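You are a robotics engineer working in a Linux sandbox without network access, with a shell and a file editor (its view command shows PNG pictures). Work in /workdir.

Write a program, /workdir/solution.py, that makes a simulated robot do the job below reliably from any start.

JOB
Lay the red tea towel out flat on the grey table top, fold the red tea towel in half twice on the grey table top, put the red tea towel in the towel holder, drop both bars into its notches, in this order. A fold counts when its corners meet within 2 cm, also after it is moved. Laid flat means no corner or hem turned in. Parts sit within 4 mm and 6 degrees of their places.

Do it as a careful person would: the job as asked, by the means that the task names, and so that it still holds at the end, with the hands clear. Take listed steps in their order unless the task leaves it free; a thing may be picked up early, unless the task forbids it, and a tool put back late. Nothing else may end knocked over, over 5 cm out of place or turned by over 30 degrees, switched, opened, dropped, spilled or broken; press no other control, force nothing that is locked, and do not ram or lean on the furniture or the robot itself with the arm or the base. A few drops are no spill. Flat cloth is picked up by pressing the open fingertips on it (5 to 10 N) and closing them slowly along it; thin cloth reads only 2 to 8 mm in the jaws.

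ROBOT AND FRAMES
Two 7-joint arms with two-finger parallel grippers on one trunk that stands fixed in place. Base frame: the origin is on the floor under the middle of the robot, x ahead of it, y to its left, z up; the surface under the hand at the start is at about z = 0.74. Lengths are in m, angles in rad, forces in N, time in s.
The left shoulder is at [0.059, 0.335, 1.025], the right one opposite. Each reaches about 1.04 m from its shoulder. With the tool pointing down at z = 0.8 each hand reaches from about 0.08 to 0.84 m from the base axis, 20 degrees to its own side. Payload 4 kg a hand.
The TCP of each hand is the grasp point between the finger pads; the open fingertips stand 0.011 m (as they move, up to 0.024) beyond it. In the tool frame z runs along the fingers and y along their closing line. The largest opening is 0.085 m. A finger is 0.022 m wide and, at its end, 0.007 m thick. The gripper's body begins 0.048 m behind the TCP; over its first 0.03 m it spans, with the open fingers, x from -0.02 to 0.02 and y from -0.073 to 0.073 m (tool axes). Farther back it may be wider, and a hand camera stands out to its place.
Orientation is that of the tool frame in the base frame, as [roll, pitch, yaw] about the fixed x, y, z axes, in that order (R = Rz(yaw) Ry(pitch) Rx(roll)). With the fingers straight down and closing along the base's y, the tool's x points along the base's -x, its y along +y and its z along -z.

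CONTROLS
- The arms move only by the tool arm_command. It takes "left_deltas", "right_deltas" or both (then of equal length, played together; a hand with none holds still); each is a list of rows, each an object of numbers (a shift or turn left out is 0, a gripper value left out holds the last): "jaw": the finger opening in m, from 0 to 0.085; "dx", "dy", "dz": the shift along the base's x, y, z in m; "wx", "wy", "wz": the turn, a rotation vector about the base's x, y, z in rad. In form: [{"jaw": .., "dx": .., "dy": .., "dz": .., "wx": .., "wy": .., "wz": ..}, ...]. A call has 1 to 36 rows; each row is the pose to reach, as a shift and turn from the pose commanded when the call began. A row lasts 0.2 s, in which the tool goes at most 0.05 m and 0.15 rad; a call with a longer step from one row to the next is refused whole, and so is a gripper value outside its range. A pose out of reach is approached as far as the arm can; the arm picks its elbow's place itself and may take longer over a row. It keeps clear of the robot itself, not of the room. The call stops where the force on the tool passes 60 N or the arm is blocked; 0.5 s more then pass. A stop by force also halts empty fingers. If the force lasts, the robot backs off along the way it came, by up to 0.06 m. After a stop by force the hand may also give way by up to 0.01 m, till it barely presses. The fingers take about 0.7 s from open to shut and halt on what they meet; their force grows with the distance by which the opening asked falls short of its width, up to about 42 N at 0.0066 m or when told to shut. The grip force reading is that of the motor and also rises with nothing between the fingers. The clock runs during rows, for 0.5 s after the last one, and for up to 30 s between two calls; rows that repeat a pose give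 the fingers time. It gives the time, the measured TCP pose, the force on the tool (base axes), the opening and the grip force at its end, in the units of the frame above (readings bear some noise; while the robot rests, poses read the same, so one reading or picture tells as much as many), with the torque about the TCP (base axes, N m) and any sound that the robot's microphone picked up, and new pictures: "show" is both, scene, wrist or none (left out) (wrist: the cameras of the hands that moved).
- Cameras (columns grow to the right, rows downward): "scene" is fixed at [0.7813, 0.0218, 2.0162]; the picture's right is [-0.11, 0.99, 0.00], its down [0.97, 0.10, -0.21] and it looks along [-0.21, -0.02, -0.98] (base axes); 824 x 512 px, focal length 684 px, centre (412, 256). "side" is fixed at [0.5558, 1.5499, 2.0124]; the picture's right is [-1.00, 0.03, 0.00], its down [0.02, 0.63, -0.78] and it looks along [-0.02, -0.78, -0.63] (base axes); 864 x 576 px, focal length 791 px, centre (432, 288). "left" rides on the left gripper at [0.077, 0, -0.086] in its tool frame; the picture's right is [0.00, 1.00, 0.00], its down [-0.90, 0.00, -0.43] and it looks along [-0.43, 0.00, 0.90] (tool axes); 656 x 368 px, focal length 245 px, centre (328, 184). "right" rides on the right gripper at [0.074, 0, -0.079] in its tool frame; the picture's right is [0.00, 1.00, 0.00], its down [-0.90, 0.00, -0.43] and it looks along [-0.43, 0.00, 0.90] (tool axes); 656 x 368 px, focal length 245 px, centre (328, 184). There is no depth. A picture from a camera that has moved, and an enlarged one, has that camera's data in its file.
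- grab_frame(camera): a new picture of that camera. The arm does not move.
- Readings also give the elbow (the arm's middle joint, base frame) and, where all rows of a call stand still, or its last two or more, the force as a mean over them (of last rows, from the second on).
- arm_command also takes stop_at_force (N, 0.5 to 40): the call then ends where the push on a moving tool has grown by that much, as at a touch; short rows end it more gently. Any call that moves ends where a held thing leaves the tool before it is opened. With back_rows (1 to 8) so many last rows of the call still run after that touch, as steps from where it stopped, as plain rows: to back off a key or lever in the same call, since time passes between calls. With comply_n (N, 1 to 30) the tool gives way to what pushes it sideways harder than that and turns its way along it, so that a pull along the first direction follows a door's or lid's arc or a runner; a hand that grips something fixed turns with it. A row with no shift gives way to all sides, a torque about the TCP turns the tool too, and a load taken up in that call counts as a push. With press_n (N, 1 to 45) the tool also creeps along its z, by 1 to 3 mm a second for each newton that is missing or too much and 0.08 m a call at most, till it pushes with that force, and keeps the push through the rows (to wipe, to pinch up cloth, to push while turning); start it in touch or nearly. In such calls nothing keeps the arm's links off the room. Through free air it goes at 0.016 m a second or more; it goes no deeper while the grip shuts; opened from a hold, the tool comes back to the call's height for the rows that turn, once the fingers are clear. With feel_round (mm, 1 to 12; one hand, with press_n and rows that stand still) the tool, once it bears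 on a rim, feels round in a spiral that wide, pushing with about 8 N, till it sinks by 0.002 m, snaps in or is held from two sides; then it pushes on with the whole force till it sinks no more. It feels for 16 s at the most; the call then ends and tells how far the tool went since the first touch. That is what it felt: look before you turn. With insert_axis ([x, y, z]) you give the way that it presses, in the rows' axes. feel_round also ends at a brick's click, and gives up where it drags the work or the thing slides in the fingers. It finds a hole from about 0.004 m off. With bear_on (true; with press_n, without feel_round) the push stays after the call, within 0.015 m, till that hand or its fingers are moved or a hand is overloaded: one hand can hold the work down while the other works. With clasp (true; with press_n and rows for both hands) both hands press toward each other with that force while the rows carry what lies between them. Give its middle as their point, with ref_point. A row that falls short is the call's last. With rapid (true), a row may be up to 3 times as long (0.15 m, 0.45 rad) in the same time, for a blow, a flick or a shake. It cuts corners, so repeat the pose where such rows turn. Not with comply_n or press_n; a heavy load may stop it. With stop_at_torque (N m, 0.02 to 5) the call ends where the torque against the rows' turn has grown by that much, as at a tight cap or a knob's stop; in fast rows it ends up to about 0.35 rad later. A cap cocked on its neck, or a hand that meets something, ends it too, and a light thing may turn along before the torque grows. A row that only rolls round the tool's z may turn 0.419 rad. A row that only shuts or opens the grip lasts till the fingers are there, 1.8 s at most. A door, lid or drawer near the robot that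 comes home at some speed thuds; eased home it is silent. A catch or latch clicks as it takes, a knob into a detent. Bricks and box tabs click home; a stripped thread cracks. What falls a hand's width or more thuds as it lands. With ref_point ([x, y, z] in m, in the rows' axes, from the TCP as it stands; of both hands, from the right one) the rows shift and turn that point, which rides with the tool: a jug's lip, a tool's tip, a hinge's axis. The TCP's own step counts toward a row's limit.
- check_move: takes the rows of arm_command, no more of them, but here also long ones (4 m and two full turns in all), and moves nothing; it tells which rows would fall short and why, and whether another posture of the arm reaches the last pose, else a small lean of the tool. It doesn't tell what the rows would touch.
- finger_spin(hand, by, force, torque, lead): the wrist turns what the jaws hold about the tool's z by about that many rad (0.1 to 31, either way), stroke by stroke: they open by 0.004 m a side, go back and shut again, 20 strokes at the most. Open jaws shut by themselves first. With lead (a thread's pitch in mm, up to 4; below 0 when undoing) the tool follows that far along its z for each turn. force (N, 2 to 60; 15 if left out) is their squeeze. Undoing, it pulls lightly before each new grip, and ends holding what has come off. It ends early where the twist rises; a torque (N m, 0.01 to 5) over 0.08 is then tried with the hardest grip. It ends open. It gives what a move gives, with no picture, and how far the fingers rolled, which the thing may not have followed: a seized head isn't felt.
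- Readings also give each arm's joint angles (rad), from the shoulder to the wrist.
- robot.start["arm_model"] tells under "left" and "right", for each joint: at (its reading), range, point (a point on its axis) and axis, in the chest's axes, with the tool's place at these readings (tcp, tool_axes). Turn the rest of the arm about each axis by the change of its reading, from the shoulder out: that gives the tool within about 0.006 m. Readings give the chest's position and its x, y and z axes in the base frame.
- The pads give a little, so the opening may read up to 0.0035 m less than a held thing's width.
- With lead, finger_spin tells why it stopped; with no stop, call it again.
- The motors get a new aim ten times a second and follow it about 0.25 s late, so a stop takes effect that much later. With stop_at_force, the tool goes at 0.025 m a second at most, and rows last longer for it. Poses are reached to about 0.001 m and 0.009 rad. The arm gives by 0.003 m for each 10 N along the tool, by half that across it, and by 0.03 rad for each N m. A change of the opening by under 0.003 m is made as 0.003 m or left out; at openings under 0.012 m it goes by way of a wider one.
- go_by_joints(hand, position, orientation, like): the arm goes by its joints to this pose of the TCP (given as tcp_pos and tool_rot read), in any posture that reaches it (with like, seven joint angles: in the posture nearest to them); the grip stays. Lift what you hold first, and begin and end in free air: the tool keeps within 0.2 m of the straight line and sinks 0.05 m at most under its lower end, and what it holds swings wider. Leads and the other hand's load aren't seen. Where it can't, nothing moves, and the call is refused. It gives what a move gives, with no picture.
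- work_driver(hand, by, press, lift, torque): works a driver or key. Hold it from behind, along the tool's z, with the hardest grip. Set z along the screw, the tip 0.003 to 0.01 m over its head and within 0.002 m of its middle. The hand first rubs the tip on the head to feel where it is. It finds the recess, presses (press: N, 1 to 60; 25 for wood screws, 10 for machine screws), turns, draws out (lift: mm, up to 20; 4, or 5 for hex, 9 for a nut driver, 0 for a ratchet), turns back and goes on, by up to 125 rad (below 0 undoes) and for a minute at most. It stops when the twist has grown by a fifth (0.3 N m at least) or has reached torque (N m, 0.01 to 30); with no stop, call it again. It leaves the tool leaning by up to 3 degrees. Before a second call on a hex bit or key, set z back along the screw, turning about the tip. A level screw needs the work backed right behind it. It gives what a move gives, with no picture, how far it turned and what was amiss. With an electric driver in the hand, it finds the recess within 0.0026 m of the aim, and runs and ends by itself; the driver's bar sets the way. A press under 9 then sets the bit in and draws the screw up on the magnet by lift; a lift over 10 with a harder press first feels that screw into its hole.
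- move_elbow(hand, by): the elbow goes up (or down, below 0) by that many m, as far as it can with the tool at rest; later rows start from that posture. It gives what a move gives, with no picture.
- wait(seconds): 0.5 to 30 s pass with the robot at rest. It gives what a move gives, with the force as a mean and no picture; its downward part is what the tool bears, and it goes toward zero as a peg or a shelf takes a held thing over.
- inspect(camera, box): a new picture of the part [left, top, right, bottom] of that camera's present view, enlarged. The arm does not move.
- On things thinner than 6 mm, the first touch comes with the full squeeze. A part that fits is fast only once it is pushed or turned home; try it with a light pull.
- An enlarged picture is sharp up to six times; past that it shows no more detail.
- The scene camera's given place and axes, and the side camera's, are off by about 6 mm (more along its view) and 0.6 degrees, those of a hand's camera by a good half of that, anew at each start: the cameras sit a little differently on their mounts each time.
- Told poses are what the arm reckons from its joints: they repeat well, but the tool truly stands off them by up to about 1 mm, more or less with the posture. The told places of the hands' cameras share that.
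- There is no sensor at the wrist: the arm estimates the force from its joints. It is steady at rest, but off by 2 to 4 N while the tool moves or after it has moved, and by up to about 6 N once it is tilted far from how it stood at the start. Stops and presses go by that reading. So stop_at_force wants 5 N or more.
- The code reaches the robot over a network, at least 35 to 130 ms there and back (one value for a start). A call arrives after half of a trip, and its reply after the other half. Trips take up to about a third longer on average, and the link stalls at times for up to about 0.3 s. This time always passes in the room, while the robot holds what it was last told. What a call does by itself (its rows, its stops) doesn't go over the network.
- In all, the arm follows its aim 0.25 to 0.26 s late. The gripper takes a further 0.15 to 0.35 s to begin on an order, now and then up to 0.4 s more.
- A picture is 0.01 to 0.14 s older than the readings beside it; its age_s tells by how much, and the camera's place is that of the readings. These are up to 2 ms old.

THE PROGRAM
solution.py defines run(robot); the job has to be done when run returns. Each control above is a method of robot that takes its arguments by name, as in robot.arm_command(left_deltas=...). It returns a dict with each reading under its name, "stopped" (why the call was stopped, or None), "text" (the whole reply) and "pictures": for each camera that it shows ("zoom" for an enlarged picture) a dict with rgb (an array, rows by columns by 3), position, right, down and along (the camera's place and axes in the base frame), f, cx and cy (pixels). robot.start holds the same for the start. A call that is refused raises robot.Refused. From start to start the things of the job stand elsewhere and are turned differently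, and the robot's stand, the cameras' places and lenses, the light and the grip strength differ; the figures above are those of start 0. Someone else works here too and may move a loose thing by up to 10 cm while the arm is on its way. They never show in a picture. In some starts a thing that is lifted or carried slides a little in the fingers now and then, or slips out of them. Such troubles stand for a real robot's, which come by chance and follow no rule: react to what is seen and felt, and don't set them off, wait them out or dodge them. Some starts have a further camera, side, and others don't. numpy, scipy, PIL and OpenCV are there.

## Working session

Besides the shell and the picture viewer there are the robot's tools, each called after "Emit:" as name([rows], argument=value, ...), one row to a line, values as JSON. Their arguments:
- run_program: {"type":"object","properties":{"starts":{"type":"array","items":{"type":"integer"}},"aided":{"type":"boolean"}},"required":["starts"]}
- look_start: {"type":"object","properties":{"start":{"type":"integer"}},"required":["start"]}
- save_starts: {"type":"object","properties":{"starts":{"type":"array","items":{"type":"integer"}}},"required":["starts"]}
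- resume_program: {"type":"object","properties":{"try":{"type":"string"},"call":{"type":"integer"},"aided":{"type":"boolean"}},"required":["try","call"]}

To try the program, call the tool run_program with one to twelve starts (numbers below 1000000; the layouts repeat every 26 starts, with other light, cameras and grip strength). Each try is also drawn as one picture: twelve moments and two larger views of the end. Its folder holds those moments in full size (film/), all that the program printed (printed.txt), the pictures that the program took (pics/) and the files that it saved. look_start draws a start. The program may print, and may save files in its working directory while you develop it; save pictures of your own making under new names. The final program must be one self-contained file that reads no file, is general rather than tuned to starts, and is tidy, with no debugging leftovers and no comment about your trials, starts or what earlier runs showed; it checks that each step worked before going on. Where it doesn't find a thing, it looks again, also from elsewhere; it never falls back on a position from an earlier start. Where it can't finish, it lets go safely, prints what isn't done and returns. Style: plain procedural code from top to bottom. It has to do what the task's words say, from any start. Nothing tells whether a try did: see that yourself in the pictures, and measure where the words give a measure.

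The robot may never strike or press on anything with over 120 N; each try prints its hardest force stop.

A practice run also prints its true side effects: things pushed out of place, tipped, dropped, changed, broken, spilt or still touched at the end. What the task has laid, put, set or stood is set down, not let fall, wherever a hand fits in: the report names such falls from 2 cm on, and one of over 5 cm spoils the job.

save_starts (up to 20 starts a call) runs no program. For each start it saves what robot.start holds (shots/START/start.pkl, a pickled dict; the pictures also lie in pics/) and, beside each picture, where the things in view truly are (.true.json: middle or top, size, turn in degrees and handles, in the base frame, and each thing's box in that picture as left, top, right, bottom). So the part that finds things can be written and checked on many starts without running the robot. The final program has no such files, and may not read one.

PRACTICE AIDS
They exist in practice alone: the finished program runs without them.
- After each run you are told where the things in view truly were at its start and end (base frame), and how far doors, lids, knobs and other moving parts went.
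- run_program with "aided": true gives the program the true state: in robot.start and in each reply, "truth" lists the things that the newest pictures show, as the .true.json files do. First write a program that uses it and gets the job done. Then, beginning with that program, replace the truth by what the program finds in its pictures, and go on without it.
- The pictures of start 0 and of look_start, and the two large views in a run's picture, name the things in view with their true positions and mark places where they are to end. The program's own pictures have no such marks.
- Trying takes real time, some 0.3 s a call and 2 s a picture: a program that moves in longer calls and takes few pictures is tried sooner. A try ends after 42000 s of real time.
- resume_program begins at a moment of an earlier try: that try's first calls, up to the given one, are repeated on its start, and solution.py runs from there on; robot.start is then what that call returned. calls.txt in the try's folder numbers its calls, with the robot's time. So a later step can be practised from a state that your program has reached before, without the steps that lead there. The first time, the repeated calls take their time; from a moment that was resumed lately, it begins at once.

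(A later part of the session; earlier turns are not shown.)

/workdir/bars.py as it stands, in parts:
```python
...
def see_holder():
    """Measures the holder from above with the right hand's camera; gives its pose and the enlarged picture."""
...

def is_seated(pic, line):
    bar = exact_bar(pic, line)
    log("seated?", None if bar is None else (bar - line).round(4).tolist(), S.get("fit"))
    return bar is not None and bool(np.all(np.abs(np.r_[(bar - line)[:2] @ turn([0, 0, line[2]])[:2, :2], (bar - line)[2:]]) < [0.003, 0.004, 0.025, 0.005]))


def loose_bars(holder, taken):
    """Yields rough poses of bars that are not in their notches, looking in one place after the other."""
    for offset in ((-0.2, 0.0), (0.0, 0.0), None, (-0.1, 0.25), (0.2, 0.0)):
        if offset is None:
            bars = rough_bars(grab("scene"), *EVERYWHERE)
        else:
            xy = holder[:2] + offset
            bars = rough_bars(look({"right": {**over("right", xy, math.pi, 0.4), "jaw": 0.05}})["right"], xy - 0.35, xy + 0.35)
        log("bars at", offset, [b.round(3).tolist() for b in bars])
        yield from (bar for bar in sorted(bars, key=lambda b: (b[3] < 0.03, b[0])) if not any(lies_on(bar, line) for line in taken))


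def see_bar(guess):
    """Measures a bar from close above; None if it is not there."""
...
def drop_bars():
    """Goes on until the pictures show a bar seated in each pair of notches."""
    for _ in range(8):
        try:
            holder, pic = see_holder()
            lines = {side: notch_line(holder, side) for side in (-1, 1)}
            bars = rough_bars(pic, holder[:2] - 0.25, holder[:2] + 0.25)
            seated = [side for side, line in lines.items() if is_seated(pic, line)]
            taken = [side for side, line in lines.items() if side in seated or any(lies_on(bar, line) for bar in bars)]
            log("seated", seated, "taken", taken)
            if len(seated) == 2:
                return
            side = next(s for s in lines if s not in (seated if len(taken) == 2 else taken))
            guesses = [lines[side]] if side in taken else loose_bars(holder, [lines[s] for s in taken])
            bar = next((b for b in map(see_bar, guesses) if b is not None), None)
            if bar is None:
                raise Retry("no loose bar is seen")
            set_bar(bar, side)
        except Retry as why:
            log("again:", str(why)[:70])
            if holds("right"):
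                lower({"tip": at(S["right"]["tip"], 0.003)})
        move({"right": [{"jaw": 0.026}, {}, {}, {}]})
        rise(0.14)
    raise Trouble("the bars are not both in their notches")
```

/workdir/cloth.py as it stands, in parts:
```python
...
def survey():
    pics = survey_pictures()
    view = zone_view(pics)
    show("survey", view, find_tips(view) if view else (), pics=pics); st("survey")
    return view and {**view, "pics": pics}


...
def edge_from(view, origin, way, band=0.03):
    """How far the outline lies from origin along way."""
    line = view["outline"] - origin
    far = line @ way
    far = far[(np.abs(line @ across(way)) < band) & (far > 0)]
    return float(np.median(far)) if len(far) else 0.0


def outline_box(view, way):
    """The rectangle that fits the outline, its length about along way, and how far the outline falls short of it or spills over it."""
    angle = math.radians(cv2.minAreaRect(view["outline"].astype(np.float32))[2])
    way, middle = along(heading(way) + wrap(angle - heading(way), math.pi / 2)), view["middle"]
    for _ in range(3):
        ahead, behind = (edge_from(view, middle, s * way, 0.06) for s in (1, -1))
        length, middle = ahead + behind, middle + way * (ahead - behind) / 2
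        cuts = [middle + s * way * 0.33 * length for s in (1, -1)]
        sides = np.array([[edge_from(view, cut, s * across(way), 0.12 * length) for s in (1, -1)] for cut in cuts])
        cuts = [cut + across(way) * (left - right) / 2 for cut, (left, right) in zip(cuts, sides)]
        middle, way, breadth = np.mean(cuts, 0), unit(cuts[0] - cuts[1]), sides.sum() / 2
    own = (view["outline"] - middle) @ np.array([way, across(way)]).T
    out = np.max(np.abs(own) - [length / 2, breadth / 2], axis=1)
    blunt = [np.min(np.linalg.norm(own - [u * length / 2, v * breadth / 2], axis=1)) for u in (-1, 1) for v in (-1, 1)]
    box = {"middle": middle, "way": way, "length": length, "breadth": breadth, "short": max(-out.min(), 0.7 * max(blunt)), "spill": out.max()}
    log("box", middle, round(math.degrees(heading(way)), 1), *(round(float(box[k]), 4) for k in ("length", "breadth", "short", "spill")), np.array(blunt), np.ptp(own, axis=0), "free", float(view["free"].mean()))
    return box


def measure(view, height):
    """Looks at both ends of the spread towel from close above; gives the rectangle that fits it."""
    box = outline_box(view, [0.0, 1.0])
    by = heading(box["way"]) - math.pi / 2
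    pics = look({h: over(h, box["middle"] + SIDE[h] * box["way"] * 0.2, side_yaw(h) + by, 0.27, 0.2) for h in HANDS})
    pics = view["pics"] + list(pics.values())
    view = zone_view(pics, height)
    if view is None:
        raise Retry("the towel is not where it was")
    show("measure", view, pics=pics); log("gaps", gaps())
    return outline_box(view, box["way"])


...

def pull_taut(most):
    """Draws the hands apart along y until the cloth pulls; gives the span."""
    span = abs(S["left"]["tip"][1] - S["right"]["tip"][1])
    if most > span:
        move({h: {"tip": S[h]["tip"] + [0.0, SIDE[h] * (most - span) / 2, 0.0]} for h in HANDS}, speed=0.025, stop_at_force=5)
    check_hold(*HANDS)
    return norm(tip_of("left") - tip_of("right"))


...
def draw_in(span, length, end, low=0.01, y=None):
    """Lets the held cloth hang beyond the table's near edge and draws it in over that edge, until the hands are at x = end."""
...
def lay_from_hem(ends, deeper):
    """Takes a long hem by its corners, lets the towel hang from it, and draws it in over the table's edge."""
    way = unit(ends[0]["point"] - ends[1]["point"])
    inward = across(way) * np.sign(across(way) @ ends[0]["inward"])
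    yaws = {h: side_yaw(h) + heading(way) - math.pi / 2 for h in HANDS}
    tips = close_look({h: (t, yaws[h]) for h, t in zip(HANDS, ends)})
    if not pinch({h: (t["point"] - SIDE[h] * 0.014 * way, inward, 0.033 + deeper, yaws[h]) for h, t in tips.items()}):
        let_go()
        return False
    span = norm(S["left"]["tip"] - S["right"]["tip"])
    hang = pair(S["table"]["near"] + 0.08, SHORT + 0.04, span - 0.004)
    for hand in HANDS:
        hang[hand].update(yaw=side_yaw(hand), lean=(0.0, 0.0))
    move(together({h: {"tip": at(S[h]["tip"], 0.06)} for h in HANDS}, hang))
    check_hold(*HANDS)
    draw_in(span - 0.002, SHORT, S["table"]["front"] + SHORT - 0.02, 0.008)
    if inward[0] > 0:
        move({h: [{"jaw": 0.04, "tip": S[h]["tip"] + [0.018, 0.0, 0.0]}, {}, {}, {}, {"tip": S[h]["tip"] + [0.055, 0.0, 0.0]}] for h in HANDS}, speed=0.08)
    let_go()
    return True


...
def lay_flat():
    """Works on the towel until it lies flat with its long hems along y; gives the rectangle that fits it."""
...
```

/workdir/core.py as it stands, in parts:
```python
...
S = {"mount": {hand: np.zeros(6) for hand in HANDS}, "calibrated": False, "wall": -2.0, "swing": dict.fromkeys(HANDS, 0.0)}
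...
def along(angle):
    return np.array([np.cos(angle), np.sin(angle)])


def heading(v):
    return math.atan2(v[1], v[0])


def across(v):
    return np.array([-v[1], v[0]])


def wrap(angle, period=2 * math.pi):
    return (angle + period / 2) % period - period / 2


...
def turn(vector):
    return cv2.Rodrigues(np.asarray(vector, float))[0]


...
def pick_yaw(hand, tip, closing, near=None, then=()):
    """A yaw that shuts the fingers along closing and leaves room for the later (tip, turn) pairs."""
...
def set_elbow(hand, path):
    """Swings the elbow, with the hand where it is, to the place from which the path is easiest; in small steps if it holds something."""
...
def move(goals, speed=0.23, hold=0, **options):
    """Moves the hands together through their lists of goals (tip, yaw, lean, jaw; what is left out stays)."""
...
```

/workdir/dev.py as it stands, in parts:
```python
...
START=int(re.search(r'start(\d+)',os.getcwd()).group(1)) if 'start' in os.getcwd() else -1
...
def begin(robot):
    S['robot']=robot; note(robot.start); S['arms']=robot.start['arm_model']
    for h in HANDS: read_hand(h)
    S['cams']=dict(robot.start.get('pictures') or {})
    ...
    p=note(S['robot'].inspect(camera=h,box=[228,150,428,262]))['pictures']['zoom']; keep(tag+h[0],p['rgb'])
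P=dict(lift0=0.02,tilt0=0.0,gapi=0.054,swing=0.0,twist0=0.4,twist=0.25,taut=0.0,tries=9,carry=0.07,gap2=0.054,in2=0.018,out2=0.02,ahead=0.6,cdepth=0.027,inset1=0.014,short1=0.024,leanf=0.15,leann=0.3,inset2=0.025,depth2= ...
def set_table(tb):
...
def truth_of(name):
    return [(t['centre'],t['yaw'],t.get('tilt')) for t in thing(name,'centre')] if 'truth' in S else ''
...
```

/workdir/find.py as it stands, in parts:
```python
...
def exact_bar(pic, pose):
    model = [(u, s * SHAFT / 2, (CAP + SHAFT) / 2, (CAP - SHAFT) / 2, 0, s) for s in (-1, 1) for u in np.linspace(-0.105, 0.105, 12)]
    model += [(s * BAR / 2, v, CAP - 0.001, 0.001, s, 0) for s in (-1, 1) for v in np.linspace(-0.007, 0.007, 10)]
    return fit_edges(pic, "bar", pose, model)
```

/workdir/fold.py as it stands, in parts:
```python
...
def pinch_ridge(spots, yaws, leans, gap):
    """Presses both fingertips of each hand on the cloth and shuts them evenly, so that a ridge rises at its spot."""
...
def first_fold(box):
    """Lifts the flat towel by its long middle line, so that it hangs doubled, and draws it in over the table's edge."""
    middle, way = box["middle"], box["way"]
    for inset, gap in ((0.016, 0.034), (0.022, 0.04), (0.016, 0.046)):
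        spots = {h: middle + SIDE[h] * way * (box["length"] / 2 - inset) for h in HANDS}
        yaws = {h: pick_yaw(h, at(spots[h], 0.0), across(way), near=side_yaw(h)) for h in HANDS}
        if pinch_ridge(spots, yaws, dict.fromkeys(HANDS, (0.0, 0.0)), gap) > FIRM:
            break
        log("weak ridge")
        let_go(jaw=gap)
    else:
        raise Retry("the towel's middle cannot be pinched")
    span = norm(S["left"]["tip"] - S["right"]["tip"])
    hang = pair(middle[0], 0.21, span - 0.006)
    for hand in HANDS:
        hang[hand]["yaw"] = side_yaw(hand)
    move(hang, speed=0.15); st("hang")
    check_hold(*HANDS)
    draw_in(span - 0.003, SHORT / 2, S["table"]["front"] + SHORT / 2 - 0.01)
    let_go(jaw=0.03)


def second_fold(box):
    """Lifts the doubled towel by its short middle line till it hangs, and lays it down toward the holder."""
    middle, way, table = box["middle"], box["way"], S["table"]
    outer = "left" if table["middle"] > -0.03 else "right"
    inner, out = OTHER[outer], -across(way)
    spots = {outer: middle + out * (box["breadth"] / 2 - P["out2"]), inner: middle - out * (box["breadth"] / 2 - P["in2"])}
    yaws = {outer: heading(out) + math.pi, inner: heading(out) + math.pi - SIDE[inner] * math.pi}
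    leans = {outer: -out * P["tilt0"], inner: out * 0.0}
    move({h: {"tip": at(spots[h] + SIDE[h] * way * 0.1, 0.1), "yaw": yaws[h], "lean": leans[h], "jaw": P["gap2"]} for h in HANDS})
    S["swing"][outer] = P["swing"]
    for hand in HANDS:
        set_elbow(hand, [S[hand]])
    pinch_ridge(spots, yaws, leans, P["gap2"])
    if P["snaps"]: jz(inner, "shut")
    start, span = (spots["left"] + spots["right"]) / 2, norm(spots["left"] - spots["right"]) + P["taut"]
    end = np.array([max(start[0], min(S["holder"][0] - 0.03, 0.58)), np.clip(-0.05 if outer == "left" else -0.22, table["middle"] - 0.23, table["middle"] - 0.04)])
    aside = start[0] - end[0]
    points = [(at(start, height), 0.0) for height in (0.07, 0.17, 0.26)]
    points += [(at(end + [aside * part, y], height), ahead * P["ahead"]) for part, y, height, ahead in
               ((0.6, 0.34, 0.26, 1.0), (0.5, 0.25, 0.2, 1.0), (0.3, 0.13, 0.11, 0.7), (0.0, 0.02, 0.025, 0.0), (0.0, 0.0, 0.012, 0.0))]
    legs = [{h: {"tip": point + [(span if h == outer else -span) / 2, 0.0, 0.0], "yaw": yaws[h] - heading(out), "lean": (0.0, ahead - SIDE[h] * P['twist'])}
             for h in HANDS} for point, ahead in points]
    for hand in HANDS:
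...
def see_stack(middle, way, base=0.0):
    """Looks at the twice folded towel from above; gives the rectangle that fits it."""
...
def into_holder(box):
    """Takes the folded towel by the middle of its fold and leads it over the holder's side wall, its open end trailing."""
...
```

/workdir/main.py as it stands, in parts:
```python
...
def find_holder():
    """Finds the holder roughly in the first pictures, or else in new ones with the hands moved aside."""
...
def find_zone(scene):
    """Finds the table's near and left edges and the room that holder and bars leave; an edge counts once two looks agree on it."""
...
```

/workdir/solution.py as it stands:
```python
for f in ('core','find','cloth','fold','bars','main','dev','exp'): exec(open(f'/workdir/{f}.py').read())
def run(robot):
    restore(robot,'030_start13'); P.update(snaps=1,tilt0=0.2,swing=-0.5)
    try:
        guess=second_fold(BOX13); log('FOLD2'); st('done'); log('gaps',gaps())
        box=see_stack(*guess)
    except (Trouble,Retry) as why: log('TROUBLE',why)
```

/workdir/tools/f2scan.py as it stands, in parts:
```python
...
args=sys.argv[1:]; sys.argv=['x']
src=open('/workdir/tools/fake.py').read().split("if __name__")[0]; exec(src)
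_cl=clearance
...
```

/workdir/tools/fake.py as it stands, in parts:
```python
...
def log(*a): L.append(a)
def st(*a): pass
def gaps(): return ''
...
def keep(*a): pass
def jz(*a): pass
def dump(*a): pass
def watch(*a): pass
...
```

View /tmp/m.jpg

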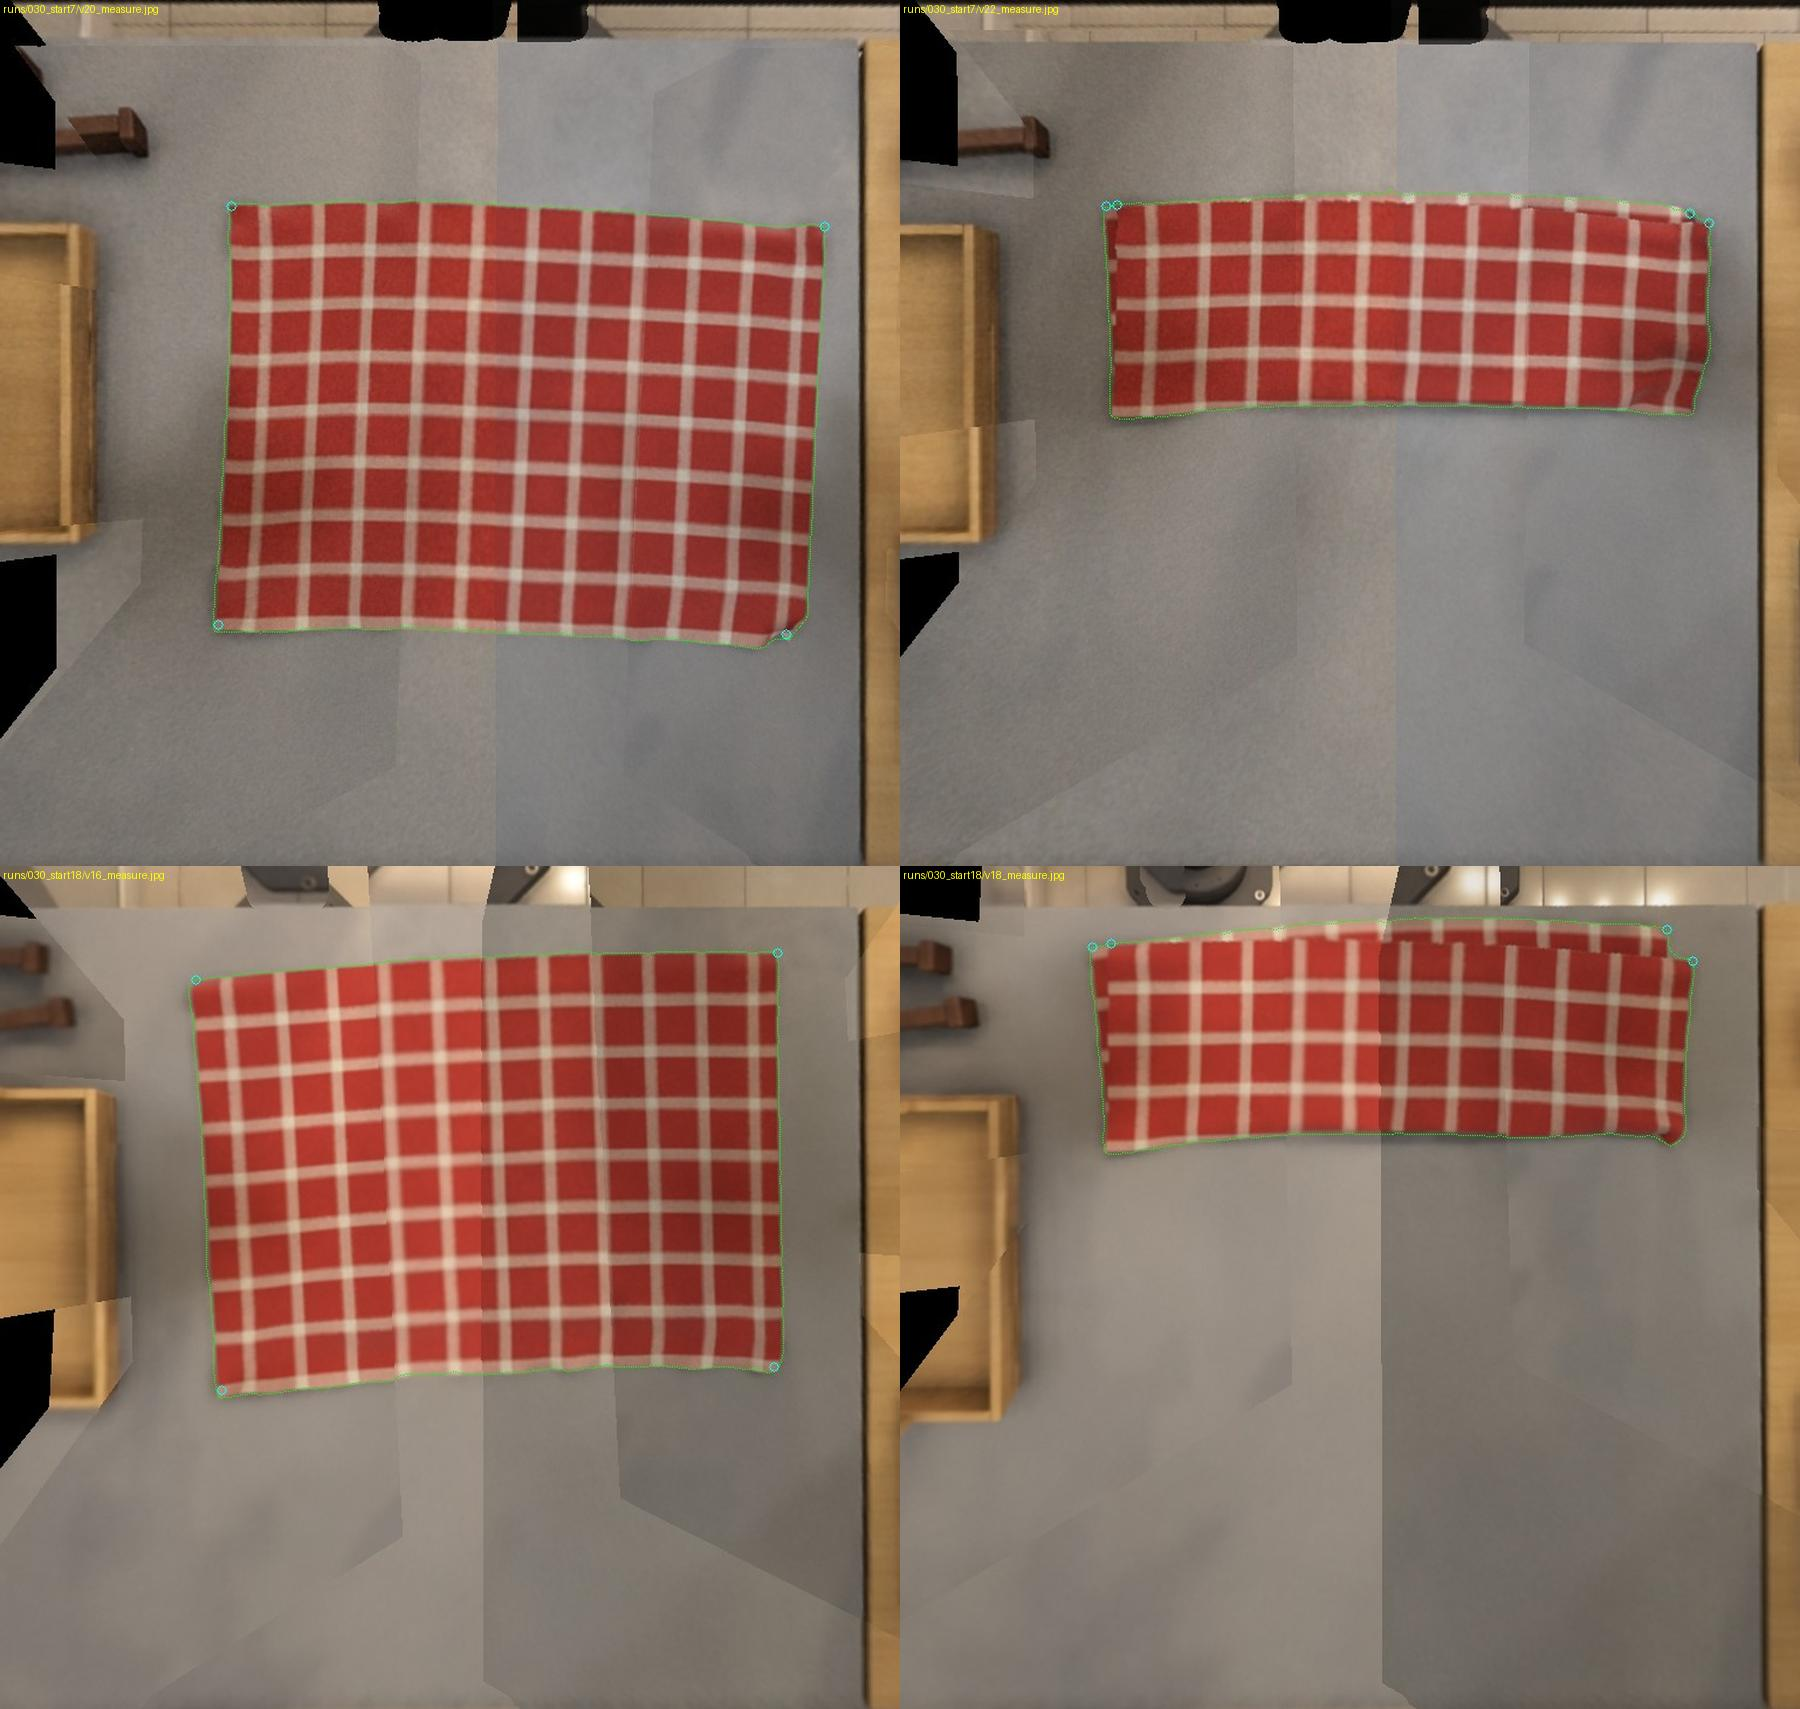

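```bash
cd /workdir
python3 - <<'E'
s=open('cloth.py').read()
s=s.replace('''    box = {"middle": middle, "way": way,''','''    box = {"view": view, "middle": middle, "way": way,''')
s=s.replace('''def measure(view, height):''','''def edge_middle(box, way, reach):
    """The middle of the edge that lies about so far from the rectangle's middle along way."""
    view, point = box["view"], box["middle"] + way * (reach - 0.035)
    left, right = (edge_from(view, point, s * across(way), 0.015) for s in (1, -1))
    point = point + across(way) * (left - right) / 2
    return point + way * edge_from(view, point, way, 0.02)


def measure(view, height):''')
s=s.replace('''def pull_taut(most):
    """Draws the hands apart along y until the cloth pulls; gives the span."""''','''def pull_taut(most, speed=0.025):
    """Draws the hands apart along y until the cloth pulls; gives the span."""''').replace("for h in HANDS}, speed=0.025, stop_at_force=5)","for h in HANDS}, speed=speed, stop_at_force=5)")
s=s.replace('''    draw_in(span - 0.002, SHORT, S["table"]["front"] + SHORT - 0.02, 0.008)''','''    st("slack")
    span = pull_taut(span + 0.02, 0.006); st("taut"); log("span", span)
    draw_in(span - P["ease"], SHORT, S["table"]["front"] + SHORT - 0.02, 0.008)''')
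open('cloth.py','w').write(s)

s=open('fold.py').read()
a=s.index('    middle, way = box["middle"], box["way"]\n    for inset')
b=s.index('        yaws = {h: pick_yaw(h, at(spots[h], 0.0), across(way)')
s=s[:a]+'''    middle, way = box["middle"], box["way"]
    for inset, gap in ((0.016, 0.054), (0.022, 0.04), (0.016, 0.046)):
        spots = {h: edge_middle(box, SIDE[h] * way, box["length"] / 2) - SIDE[h] * way * inset for h in HANDS}
'''+s[b:]
s=s.replace('''    draw_in(span - 0.003, SHORT / 2,''','''    span = pull_taut(span + 0.02, 0.006); st("taut"); log("span", span)
    draw_in(span - P["ease"], SHORT / 2,''')
a=s.index('    spots = {outer: middle + out')
b=s.index('    start, span =')
s=s[:a]+'''    spots = {h: edge_middle(box, side, box["breadth"] / 2) - side * P["in2"] for h, side in ((outer, out), (inner, -out))}
    log("spots", spots[inner], spots[outer])
    yaws = {outer: heading(out) + math.pi, inner: heading(out) + math.pi - SIDE[inner] * math.pi}
    leans = {outer: -out * P["tilt0"], inner: out * 0.0}
    move({h: {"tip": at(spots[h] + SIDE[h] * way * aside, 0.1), "yaw": yaws[h], "lean": leans[h], "jaw": P["gap2"]} for h, aside in ((inner, 0.0), (outer, 0.2))})
    S["swing"][outer] = P["swing"]
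    for hand in HANDS:
        set_elbow(hand, [S[hand]])
    if P["tilt0"]:
        pinch_ridge(spots, yaws, leans, P["gap2"])
    else:
        pinch_ridge({inner: spots[inner]}, yaws, leans, P["gap2"])
        move({inner: [{"tip": at(spots[inner], 0.012)}, {"tip": at(spots[inner], 0.015), "lean": -SIDE[inner] * way * P["twist0"]}]}, speed=0.05); st("lifted")
        pinch_ridge({outer: spots[outer]}, yaws, leans, P["gapo"])
    if P["snaps"]: jz(inner, "shut")
'''+s[b:]
s=s.replace('''    for hand in HANDS:
        legs[0][hand]["lean"] = leans[hand] + np.multiply(legs[0][hand]["lean"], 0.4)
''','')
open('fold.py','w').write(s)
s=open('dev.py').read()
s=s.replace("P=dict(lift0=0.02,","P=dict(ease=0.003,gapo=0.04,lift0=0.02,").replace("in2=0.018","in2=0.017")
open('dev.py','w').write(s)
s=open('tools/fake.py').read()
s=s.replace("def jz(*a): pass","def jz(*a): pass\ndef edge_middle(box,way,reach): return box['middle']+way*reach")
open('tools/fake.py','w').write(s)
E
sed -n 20,75p fold.py; python3 tools/f2scan.py tilt0=0.15,swing=-0.5 tilt0=0,swing=0; cat runs/024_start18/solution.py
```

```text
    """Lifts the flat towel by its long middle line, so that it hangs doubled, and draws it in over the table's edge."""
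    middle, way = box["middle"], box["way"]
    for inset, gap in ((0.016, 0.054), (0.022, 0.04), (0.016, 0.046)):
        spots = {h: edge_middle(box, SIDE[h] * way, box["length"] / 2) - SIDE[h] * way * inset for h in HANDS}
        yaws = {h: pick_yaw(h, at(spots[h], 0.0), across(way), near=side_yaw(h)) for h in HANDS}
        if pinch_ridge(spots, yaws, dict.fromkeys(HANDS, (0.0, 0.0)), gap) > FIRM:
            break
        log("weak ridge")
        let_go(jaw=gap)
    else:
        raise Retry("the towel's middle cannot be pinched")
    span = norm(S["left"]["tip"] - S["right"]["tip"])
    hang = pair(middle[0], 0.21, span - 0.006)
    for hand in HANDS:
        hang[hand]["yaw"] = side_yaw(hand)
    move(hang, speed=0.15); st("hang")
    check_hold(*HANDS)
    span = pull_taut(span + 0.02, 0.006); st("taut"); log("span", span)
    draw_in(span - P["ease"], SHORT / 2, S["table"]["front"] + SHORT / 2 - 0.01)
    let_go(jaw=0.03)


def second_fold(box):
    """Lifts the doubled towel by its short middle line till it hangs, and lays it down toward the holder."""
    middle, way, table = box["middle"], box["way"], S["table"]
    outer = "left" if table["middle"] > -0.03 else "right"
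    inner, out = OTHER[outer], -across(way)
    spots = {h: edge_middle(box, side, box["breadth"] / 2) - side * P["in2"] for h, side in ((outer, out), (inner, -out))}
    log("spots", spots[inner], spots[outer])
    yaws = {outer: heading(out) + math.pi, inner: heading(out) + math.pi - SIDE[inner] * math.pi}
    leans = {outer: -out * P["tilt0"], inner: out * 0.0}
    move({h: {"tip": at(spots[h] + SIDE[h] * way * aside, 0.1), "yaw": yaws[h], "lean": leans[h], "jaw": P["gap2"]} for h, aside in ((inner, 0.0), (outer, 0.2))})
    S["swing"][outer] = P["swing"]
    for hand in HANDS:
        set_elbow(hand, [S[hand]])
    if P["tilt0"]:
        pinch_ridge(spots, yaws, leans, P["gap2"])
    else:
        pinch_ridge({inner: spots[inner]}, yaws, leans, P["gap2"])
        move({inner: [{"tip": at(spots[inner], 0.012)}, {"tip": at(spots[inner], 0.015), "lean": -SIDE[inner] * way * P["twist0"]}]}, speed=0.05); st("lifted")
        pinch_ridge({outer: spots[outer]}, yaws, leans, P["gapo"])
    if P["snaps"]: jz(inner, "shut")
    start, span = (spots["left"] + spots["right"]) / 2, norm(spots["left"] - spots["right"]) + P["taut"]
    end = np.array([max(start[0], min(S["holder"][0] - 0.03, 0.58)), np.clip(-0.05 if outer == "left" else -0.22, table["middle"] - 0.23, table["middle"] - 0.04)])
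    aside = start[0] - end[0]
    points = [(at(start, height), 0.0) for height in (0.07, 0.17, 0.26)]
    points += [(at(end + [aside * part, y], height), ahead * P["ahead"]) for part, y, height, ahead in
               ((0.6, 0.34, 0.26, 1.0), (0.5, 0.25, 0.2, 1.0), (0.3, 0.13, 0.11, 0.7), (0.0, 0.02, 0.025, 0.0), (0.0, 0.0, 0.012, 0.0))]
    legs = [{h: {"tip": point + [(span if h == outer else -span) / 2, 0.0, 0.0], "yaw": yaws[h] - heading(out), "lean": (0.0, ahead - SIDE[h] * P['twist'])}
             for h in HANDS} for point, ahead in points]
    for part in (legs[:1], legs[1:4], legs[4:]):
        move(together(*part), speed=0.15); st("fold2"); log("gaps", gaps())
        if P["snaps"]: jz(inner, "fold2")
        check_hold(*HANDS)
    move({h: [{"jaw": 0.03}, {}, {}, {}, {"tip": at(S[h]["tip"], 0.055)}, {"tip": at(S[h]["tip"][:2] + [0.0, SIDE[h] * 0.25 * (h == outer)], 0.12)}] for h in HANDS})
    S["swing"][outer] = 0.0
tilt0=0.15,swing=-0.5
 :g44e5d7h14 :g41e2h14 :g47e3h14 :g43e6d6h14 :g8e4d4h8 :g55e5d6h14 :g40e3d6h14 :g31e5d4h14 :g48e5d4h14 :g54e6d7h14 :g54e2h14 :g24e3d4h14 :g53e1h14 :g24e4d6h14
tilt0=0,swing=0
 :e3h18 :e2h18 :e1h18 :e5h18 :e3h18 :e3d4h18 :e2d4h18 :e3h18 :e4h18 :e4h18 :e1h18 :e1d4h18 :e1h18 :e2d6h18
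for f in ('core','find','cloth','fold','bars','main','dev'): exec(open(f'/workdir/{f}.py').read())
def run(robot):
    begin(robot); P['snaps']=1; P['carry']={0:0.07,4:0.09,9:0.11,13:0.09,18:0.07,3:0.11}.get(START,0.09)
    try:
        S['holder']=find_holder(); find_zone(robot.start['pictures']['scene'])
        box=lay_flat(); log('FLAT')
        first_fold(box); log('FOLD1')
        box=measure(survey(),0.004)
        guess=second_fold(box); log('FOLD2')
        see_holder()
        box=see_stack(*guess); st('stack')
        into_holder(box); log('IN')
        see_stack(S['holder'][:2],along(S['holder'][2]-math.pi/2),0.008); st('in')
        drop_bars(); log('BARS')
    except (Trouble,Retry) as why: log('TROUBLE',why)
    st('end'); log('gaps',gaps(),truth_of('towel holder'),truth_of('dark wooden bar'))
```

```bash
cd /workdir; grep -E "seated|^bar |holder still|shift" runs/041_start13/log.txt | cut -c1-230
python3 - <<'E'
s=open('bars.py').read()
a=s.index('def is_seated'); b=s.index('def loose_bars')
s=s[:a]+'''def sits(bar, line):
    """Whether a measured bar lies where a seated one does."""
    if bar is None:
        return False
    off = np.r_[(bar - line)[:2] @ turn([0, 0, line[2]])[:2, :2], wrap(bar[2] - line[2], math.pi), bar[3] - line[3]]
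    log("seated?", off.round(4).tolist(), S.get("fit"))
    return bool(np.all(np.abs(off) < [0.003, 0.004, 0.025, 0.005]))


'''+s[b:]
s=s.replace('''if is_seated(pic, line)]''','''if sits(exact_bar(pic, line), line)]''')
s=s.replace('''            log("seated", seated, "taken", taken)
''','''            if len(taken) == 2:
                seated += [side for side in taken if side not in seated and sits(see_bar(lines[side]), lines[side])]
            log("seated", seated, "taken", taken)
''')
open('bars.py','w').write(s)
E
cat > solution.py <<'E'
for f in ('core','find','cloth','fold','bars','main','dev','exp'): exec(open(f'/workdir/{f}.py').read())
def run(robot):
    begin(robot); P['snaps']=0; P['tries']=8
    if START in (0,3,7): P.update(tilt0=0.15,swing=-0.5)
    try:
        S['holder']=find_holder(); find_zone(robot.start['pictures']['scene'])
        box=lay_flat(); log('FLAT')
        first_fold(box); log('FOLD1')
        box=measure(survey(),0.004)
        guess=second_fold(box); log('FOLD2')
        see_holder()
        box=see_stack(*guess); st('stack')
        into_holder(box); log('IN')
        see_stack(S['holder'][:2],along(S['holder'][2]-math.pi/2),0.008); st('in')
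        drop_bars(); log('BARS')
    except (Trouble,Retry) as why: log('TROUBLE',why)
    st('end'); log('gaps',gaps(),truth_of('towel holder'),truth_of('dark wooden bar'))
E
python3 tools/names.py core.py find.py cloth.py fold.py bars.py main.py dev.py exp.py solution.py; python3 tools/fake.py
```

```text
seated? None ('holder', 112, 112, 2e-05)
seated? None ('holder', 112, 112, 2e-05)
seated [] taken []
bar [0.334, -0.237, -1.466, 0.0] [0.3331, -0.2358, -1.4695, -0.0025] ('bar', 44, 44, 0.00024) [([0.334, -0.237, 0.751], 6.0, 0), ([0.403, -0.319, 0.751], -180.0, 0)]
holder still? None [([0.569, -0.394, 0.834], 90.0, 0), ([0.403, -0.319, 0.751], -180.0, 0)]
shift 0.0 high 0.0067
seated? [0.0001, 0.0012, -0.0057, 0.0067] ('bar', 37, 44, 0.00014)
seated? None ('bar', 37, 44, 0.00014)
seated [] taken [-1]
bar [0.406, -0.313, 1.571, 0.02] [0.4029, -0.3184, 1.5732, -0.0023] ('bar', 44, 44, 0.00019) [([0.57, -0.394, 0.793], 90.0, 0), ([0.403, -0.319, 0.751], -180.0, 0)]
holder still? None [([0.57, -0.394, 0.793], 90.0, 0), ([0.566, -0.253, 0.842], 90.0, 0)]
shift 0.0 high 0.0059
seated? [0.0011, -0.0011, -0.0017, -0.0028] ('bar', 37, 44, 0.00021)
seated? None ('bar', 37, 44, 0.00021)
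seated [-1] taken [-1, 1]
bar [0.568, -0.253, 0.0, 0.055] [0.5681, -0.251, 0.0034, 0.0399] ('bar', 33, 44, 3e-05) [([0.57, -0.394, 0.793], 90.0, 0), ([0.568, -0.253, 0.793], 90.0, 0)]
holder still? None [([0.57, -0.393, 0.793], 90.0, 0), ([0.567, -0.252, 0.843], 90.0, 0)]
seated? [0.0013, -0.0011, -0.0043, -0.003] ('bar', 39, 44, 0.00023)
seated? None ('bar', 39, 44, 0.00023)
seated [-1] taken [-1]
bar [0.582, -0.304, 0.035, 0.042] [0.5849, -0.3033, 0.0266, 0.0263] ('bar', 34, 44, 7e-05) [([0.57, -0.393, 0.793], 90.0, 0), ([0.584, -0.305, 0.779], 91.0, 0)]
holder still? None [([0.57, -0.393, 0.793], 90.0, 0), ([0.567, -0.254, 0.843], 90.0, 0)]
shift 0.0 high 0.0004
seated? [0.0012, -0.001, -0.0023, -0.0028] ('bar', 39, 44, 0.00028)
seated? [-0.0003, 0.0012, -0.0067, -0.0022] ('bar', 30, 44, 0.00012)
seated [-1, 1] taken [-1, 1]
unused: ['BOX13', 'fold2_pose', 'hem_x', 'level_yaw', 'lift_look', 'on_plane', 'restore', 'ridge', 'rise_of', 'saved_view', 'scoop', 'set_table', 'snap', 'tryit']
(0.578, 0.026) sv:e1 openl:e6 openr:[l4 0.10] cal:e1 hem: pd: f1:e1 f2:g18e4 lk: in: bar: bar:
(0.678, -0.424) sv: openl:e2d6 openr:e1 cal:e1 hem: pd: f1: f2:g18e3 lk: in: bar: bar:
(0.578, -0.374) sv: openl:[r4 0.09]e1 openr:[r4 0.09]e3d7 cal:e2 hem: pd: f1:[r4 0.10] f2:g18e5d6 lk: in: bar: bar:
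(0.678, 0.026) sv: openl:e2d7 openr: cal:e1d6 hem: pd: f1: f2:g18e5d6 lk: in: bar: bar:
(0.778, 0.026) sv: openl: openr:e1 cal: hem: pd: f1: f2:g18e5 lk: in: bar: bar:
(0.578, -0.174) sv: openl:[l4 0.08]e3d7 openr:[r4 0.09]e1 cal:e2 hem: pd:e2 f1: f2:g18e4 lk: in: bar: bar:
(0.728, -0.324) sv: openl:e4 openr: cal:e2d5 hem: pd: f1: f2:g18e2 lk: in: bar: bar:
(0.728, -0.024) sv: openl: openr:e1 cal:e2 hem: pd: f1: f2:g18e5 lk: in: bar: bar:
(0.628, -0.024) sv:e2 openl:e1 openr: cal:e1d5 hem: pd: f1:e1 f2:g18[r7 0.09]e4 lk: in: bar: bar:
(0.678, -0.074) sv:[r7 0.09]e1d5 openl:e4d7 openr: cal:e1d6 hem: pd: f1:e1 f2:g18e3 lk:e1 in: bar: bar:
(0.578, -0.274) sv: openl:[l4 0.09]e3 openr:[r4 0.08]e5 cal: hem: pd: f1: f2:g18e2 lk: in: bar: bar:
(0.778, -0.224) sv: openl:e1d4 openr: cal:e1 hem: pd: f1: f2:g18e2 lk: in: bar: bar:
(0.628, -0.224) sv: openl:e5d7 openr:[r4 0.08]e2d7 cal:e2 hem: pd: f1: f2:g18e2 lk: in: bar: bar:
(0.778, -0.124) sv: openl:e1 openr:e1 cal: hem: pd: f1: f2:g18e5 lk: in: bar: bar:e1
```

Emit:
run_program(starts=[0,3,7,4,15,18], aided=true)

```text
start 0: the program crashed; ended at 348 s after 118 calls; force stops 0; side effects: red towel is still touched; picture: runs/045_start0/film.png
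truly, at the start (base frame, m): red tea towel middle [0.424, 0.136, 0.764], its own corners [[0.403, 0.217, 0.745], [0.323, 0.13, 0.741], [0.355, 0.019, 0.758], [0.584, 0.217, 0.746]], 20% lying open; grey table top top [0.578, 0.026, 0.74], turned -90.0 degrees; towel holder top [0.518, -0.274, 0.748], turned -90.0 degrees; dark wooden bar middle [0.284, -0.263, 0.751], turned -5.0 degrees; dark wooden bar middle [0.341, -0.274, 0.751], turned -180.0 degrees; towel holder middle [0.518, -0.274, 0.77], turned -90.0 degrees
truly, at the end (base frame, m): red tea towel middle [0.503, 0.083, 0.745], its own corners [[0.453, 0.194, 0.744], [0.43, 0.184, 0.741], [0.436, 0.232, 0.741], [0.407, 0.199, 0.741]], 27% lying open; grey table top top [0.578, 0.026, 0.74], turned -90.0 degrees; towel holder top [0.518, -0.274, 0.748], turned -90.0 degrees; dark wooden bar middle [0.284, -0.263, 0.751], turned -5.0 degrees; dark wooden bar middle [0.341, -0.274, 0.751], turned -180.0 degrees; towel holder middle [0.518, -0.274, 0.77], turned -90.0 degrees; scrap dish middle [0.343, 0.634, 0.751], turned -90.0 degrees; tap handle middle [0.428, 0.774, 0.892], turned -90.0 degrees; ribbed cover nut middle [0.468, 0.774, 0.852], turned -90.0 degrees
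Traceback (most recent call last):
  File "solution.py", line 13, in run
    into_holder(box); log('IN')
    ~~~~~~~~~~~^^^^^
  File "<string>", line 120, in into_holder
  File "<string>", line 334, in move
  File "<string>", line 269, in play
ZeroDivisionError: division by zero

start 3: the program ran to its end; ended at 76 s after 32 calls; force stops 0; side effects: none; picture: runs/045_start3/film.png
truly, at the start (base frame, m): red tea towel middle [0.623, -0.325, 0.766], its own corners [[0.62, -0.239, 0.751], [0.535, -0.325, 0.745], [0.6, -0.336, 0.793], [0.773, -0.271, 0.741]], 16% lying open; grey table top top [0.678, -0.424, 0.74], turned -90.0 degrees; towel holder top [0.618, -0.724, 0.748], turned -90.0 degrees; dark wooden bar middle [0.367, -0.697, 0.751], turned 178.0 degrees; dark wooden bar middle [0.454, -0.747, 0.751], turned -176.0 degrees; towel holder middle [0.618, -0.724, 0.77], turned -90.0 degrees; scrap dish middle [0.443, 0.184, 0.751], turned -90.0 degrees
truly, at the end (base frame, m): red tea towel middle [0.617, -0.323, 0.762], its own corners [[0.61, -0.238, 0.749], [0.534, -0.2, 0.741], [0.601, -0.352, 0.799], [0.773, -0.271, 0.741]], 19% lying open; grey table top top [0.678, -0.424, 0.74], turned -90.0 degrees; towel holder top [0.618, -0.724, 0.748], turned -90.0 degrees; dark wooden bar middle [0.367, -0.697, 0.751], turned 178.0 degrees; dark wooden bar middle [0.454, -0.747, 0.751], turned -176.0 degrees; scrap dish middle [0.443, 0.184, 0.751], turned -90.0 degrees; tap handle middle [0.528, 0.324, 0.892], turned -90.0 degrees

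start 7: the program ran to its end; ended at 275 s after 94 calls; force stops 0; side effects: none; picture: runs/045_start7/film.png
truly, at the start (base frame, m): red tea towel middle [0.447, -0.008, 0.765], its own corners [[0.405, 0.076, 0.741], [0.352, -0.029, 0.741], [0.446, -0.041, 0.786], [0.6, 0.091, 0.743]], 21% lying open; grey table top top [0.578, -0.174, 0.74], turned -90.0 degrees; towel holder top [0.518, -0.474, 0.748], turned -90.0 degrees; dark wooden bar middle [0.271, -0.492, 0.751], turned -179.0 degrees; dark wooden bar middle [0.327, -0.404, 0.751], turned -176.0 degrees; towel holder middle [0.518, -0.474, 0.77], turned -90.0 degrees
truly, at the end (base frame, m): red tea towel middle [0.511, 0.058, 0.747], its own corners [[0.541, 0.163, 0.744], [0.393, 0.126, 0.741], [0.403, 0.181, 0.741], [0.497, 0.177, 0.741]], 31% lying open; grey table top top [0.578, -0.174, 0.74], turned -90.0 degrees; towel holder top [0.518, -0.474, 0.748], turned -90.0 degrees; dark wooden bar middle [0.271, -0.492, 0.751], turned -179.0 degrees; dark wooden bar middle [0.327, -0.404, 0.751], turned -176.0 degrees; tap handle middle [0.428, 0.574, 0.892], turned -90.0 degrees; ribbed cover nut middle [0.468, 0.574, 0.852], turned -90.0 degrees; scrap dish middle [0.343, 0.434, 0.751], turned -90.0 degrees; leaflet middle [0.746, 0.574, 0.873], turned -90.0 degrees

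start 4: the program ran to its end; ended at 302 s after 95 calls; force stops 0; side effects: red towel is still touched; picture: runs/045_start4/film.png
truly, at the start (base frame, m): red tea towel middle [0.515, -0.192, 0.768], its own corners [[0.454, -0.115, 0.741], [0.408, -0.239, 0.741], [0.56, -0.327, 0.751], [0.623, -0.097, 0.741]], 20% lying open; grey table top top [0.578, -0.374, 0.74], turned -90.0 degrees; towel holder top [0.518, -0.674, 0.748], turned -90.0 degrees; dark wooden bar middle [0.274, -0.641, 0.751], turned -178.0 degrees; dark wooden bar middle [0.334, -0.633, 0.751], turned 176.0 degrees; towel holder middle [0.518, -0.674, 0.77], turned -90.0 degrees; scrap dish middle [0.343, 0.234, 0.751], turned -90.0 degrees; tap handle middle [0.429, 0.374, 0.892], turned -90.0 degrees
truly, at the end (base frame, m): red tea towel middle [0.559, -0.203, 0.751], its own corners [[0.452, -0.464, 0.741], [0.694, -0.436, 0.755], [0.716, 0.047, 0.752], [0.379, 0.026, 0.746]], 85% lying open; grey table top top [0.578, -0.374, 0.74], turned -90.0 degrees; towel holder top [0.518, -0.674, 0.748], turned -90.0 degrees; dark wooden bar middle [0.274, -0.641, 0.751], turned -178.0 degrees; dark wooden bar middle [0.334, -0.633, 0.751], turned 176.0 degrees; towel holder middle [0.518, -0.674, 0.77], turned -90.0 degrees; scrap dish middle [0.343, 0.234, 0.751], turned -90.0 degrees; leaflet middle [0.747, 0.374, 0.873], turned -90.0 degrees

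start 15: the program ran to its end; ended at 316 s after 112 calls; force stops 0; side effects: none; picture: runs/045_start15/film.png
truly, at the start (base frame, m): red tea towel middle [0.553, 0.109, 0.761], its own corners [[0.542, 0.189, 0.741], [0.46, 0.096, 0.741], [0.48, -0.001, 0.742], [0.706, 0.151, 0.743]], 20% lying open; grey table top top [0.678, -0.074, 0.74], turned -90.0 degrees; towel holder top [0.618, -0.374, 0.748], turned -90.0 degrees; dark wooden bar middle [0.379, -0.317, 0.751], turned -173.0 degrees; dark wooden bar middle [0.456, -0.394, 0.751], turned -177.0 degrees; towel holder middle [0.618, -0.374, 0.77], turned -90.0 degrees
truly, at the end (base frame, m): red tea towel middle [0.571, 0.133, 0.742], its own corners [[0.708, -0.11, 0.753], [0.411, -0.112, 0.753], [0.395, 0.376, 0.748], [0.743, 0.36, 0.745]], 91% lying open; grey table top top [0.678, -0.074, 0.74], turned -90.0 degrees; towel holder top [0.618, -0.374, 0.748], turned -90.0 degrees; dark wooden bar middle [0.379, -0.317, 0.751], turned -173.0 degrees; dark wooden bar middle [0.456, -0.394, 0.751], turned -177.0 degrees; towel holder middle [0.618, -0.374, 0.77], turned -90.0 degrees; leaflet middle [0.846, 0.674, 0.873], turned -90.0 degrees; ribbed cover nut middle [0.568, 0.674, 0.852], turned -90.0 degrees; tap handle middle [0.528, 0.674, 0.892], turned -90.0 degrees; scrap dish middle [0.443, 0.534, 0.751], turned -90.0 degrees

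start 18: the program ran to its end; ended at 272 s after 91 calls; force stops 0; side effects: none; picture: runs/045_start18/film.png
truly, at the start (base frame, m): red tea towel middle [0.668, 0.224, 0.764], its own corners [[0.637, 0.311, 0.741], [0.563, 0.198, 0.741], [0.614, 0.089, 0.749], [0.753, 0.318, 0.746]], 20% lying open; grey table top top [0.778, 0.026, 0.74], turned -90.0 degrees; towel holder top [0.718, -0.274, 0.748], turned -90.0 degrees; dark wooden bar middle [0.472, -0.304, 0.751], turned 178.0 degrees; dark wooden bar middle [0.541, -0.281, 0.751], turned -172.0 degrees
truly, at the end (base frame, m): red tea towel middle [0.613, 0.091, 0.747], its own corners [[0.508, 0.201, 0.741], [0.606, 0.191, 0.741], [0.642, 0.24, 0.742], [0.524, 0.192, 0.743]], 31% lying open; grey table top top [0.778, 0.026, 0.74], turned -90.0 degrees; towel holder top [0.718, -0.274, 0.748], turned -90.0 degrees; dark wooden bar middle [0.472, -0.304, 0.751], turned 178.0 degrees; dark wooden bar middle [0.541, -0.281, 0.751], turned -172.0 degrees; scrap dish middle [0.543, 0.634, 0.751], turned -90.0 degrees; towel holder middle [0.718, -0.274, 0.77], turned -90.0 degrees
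```

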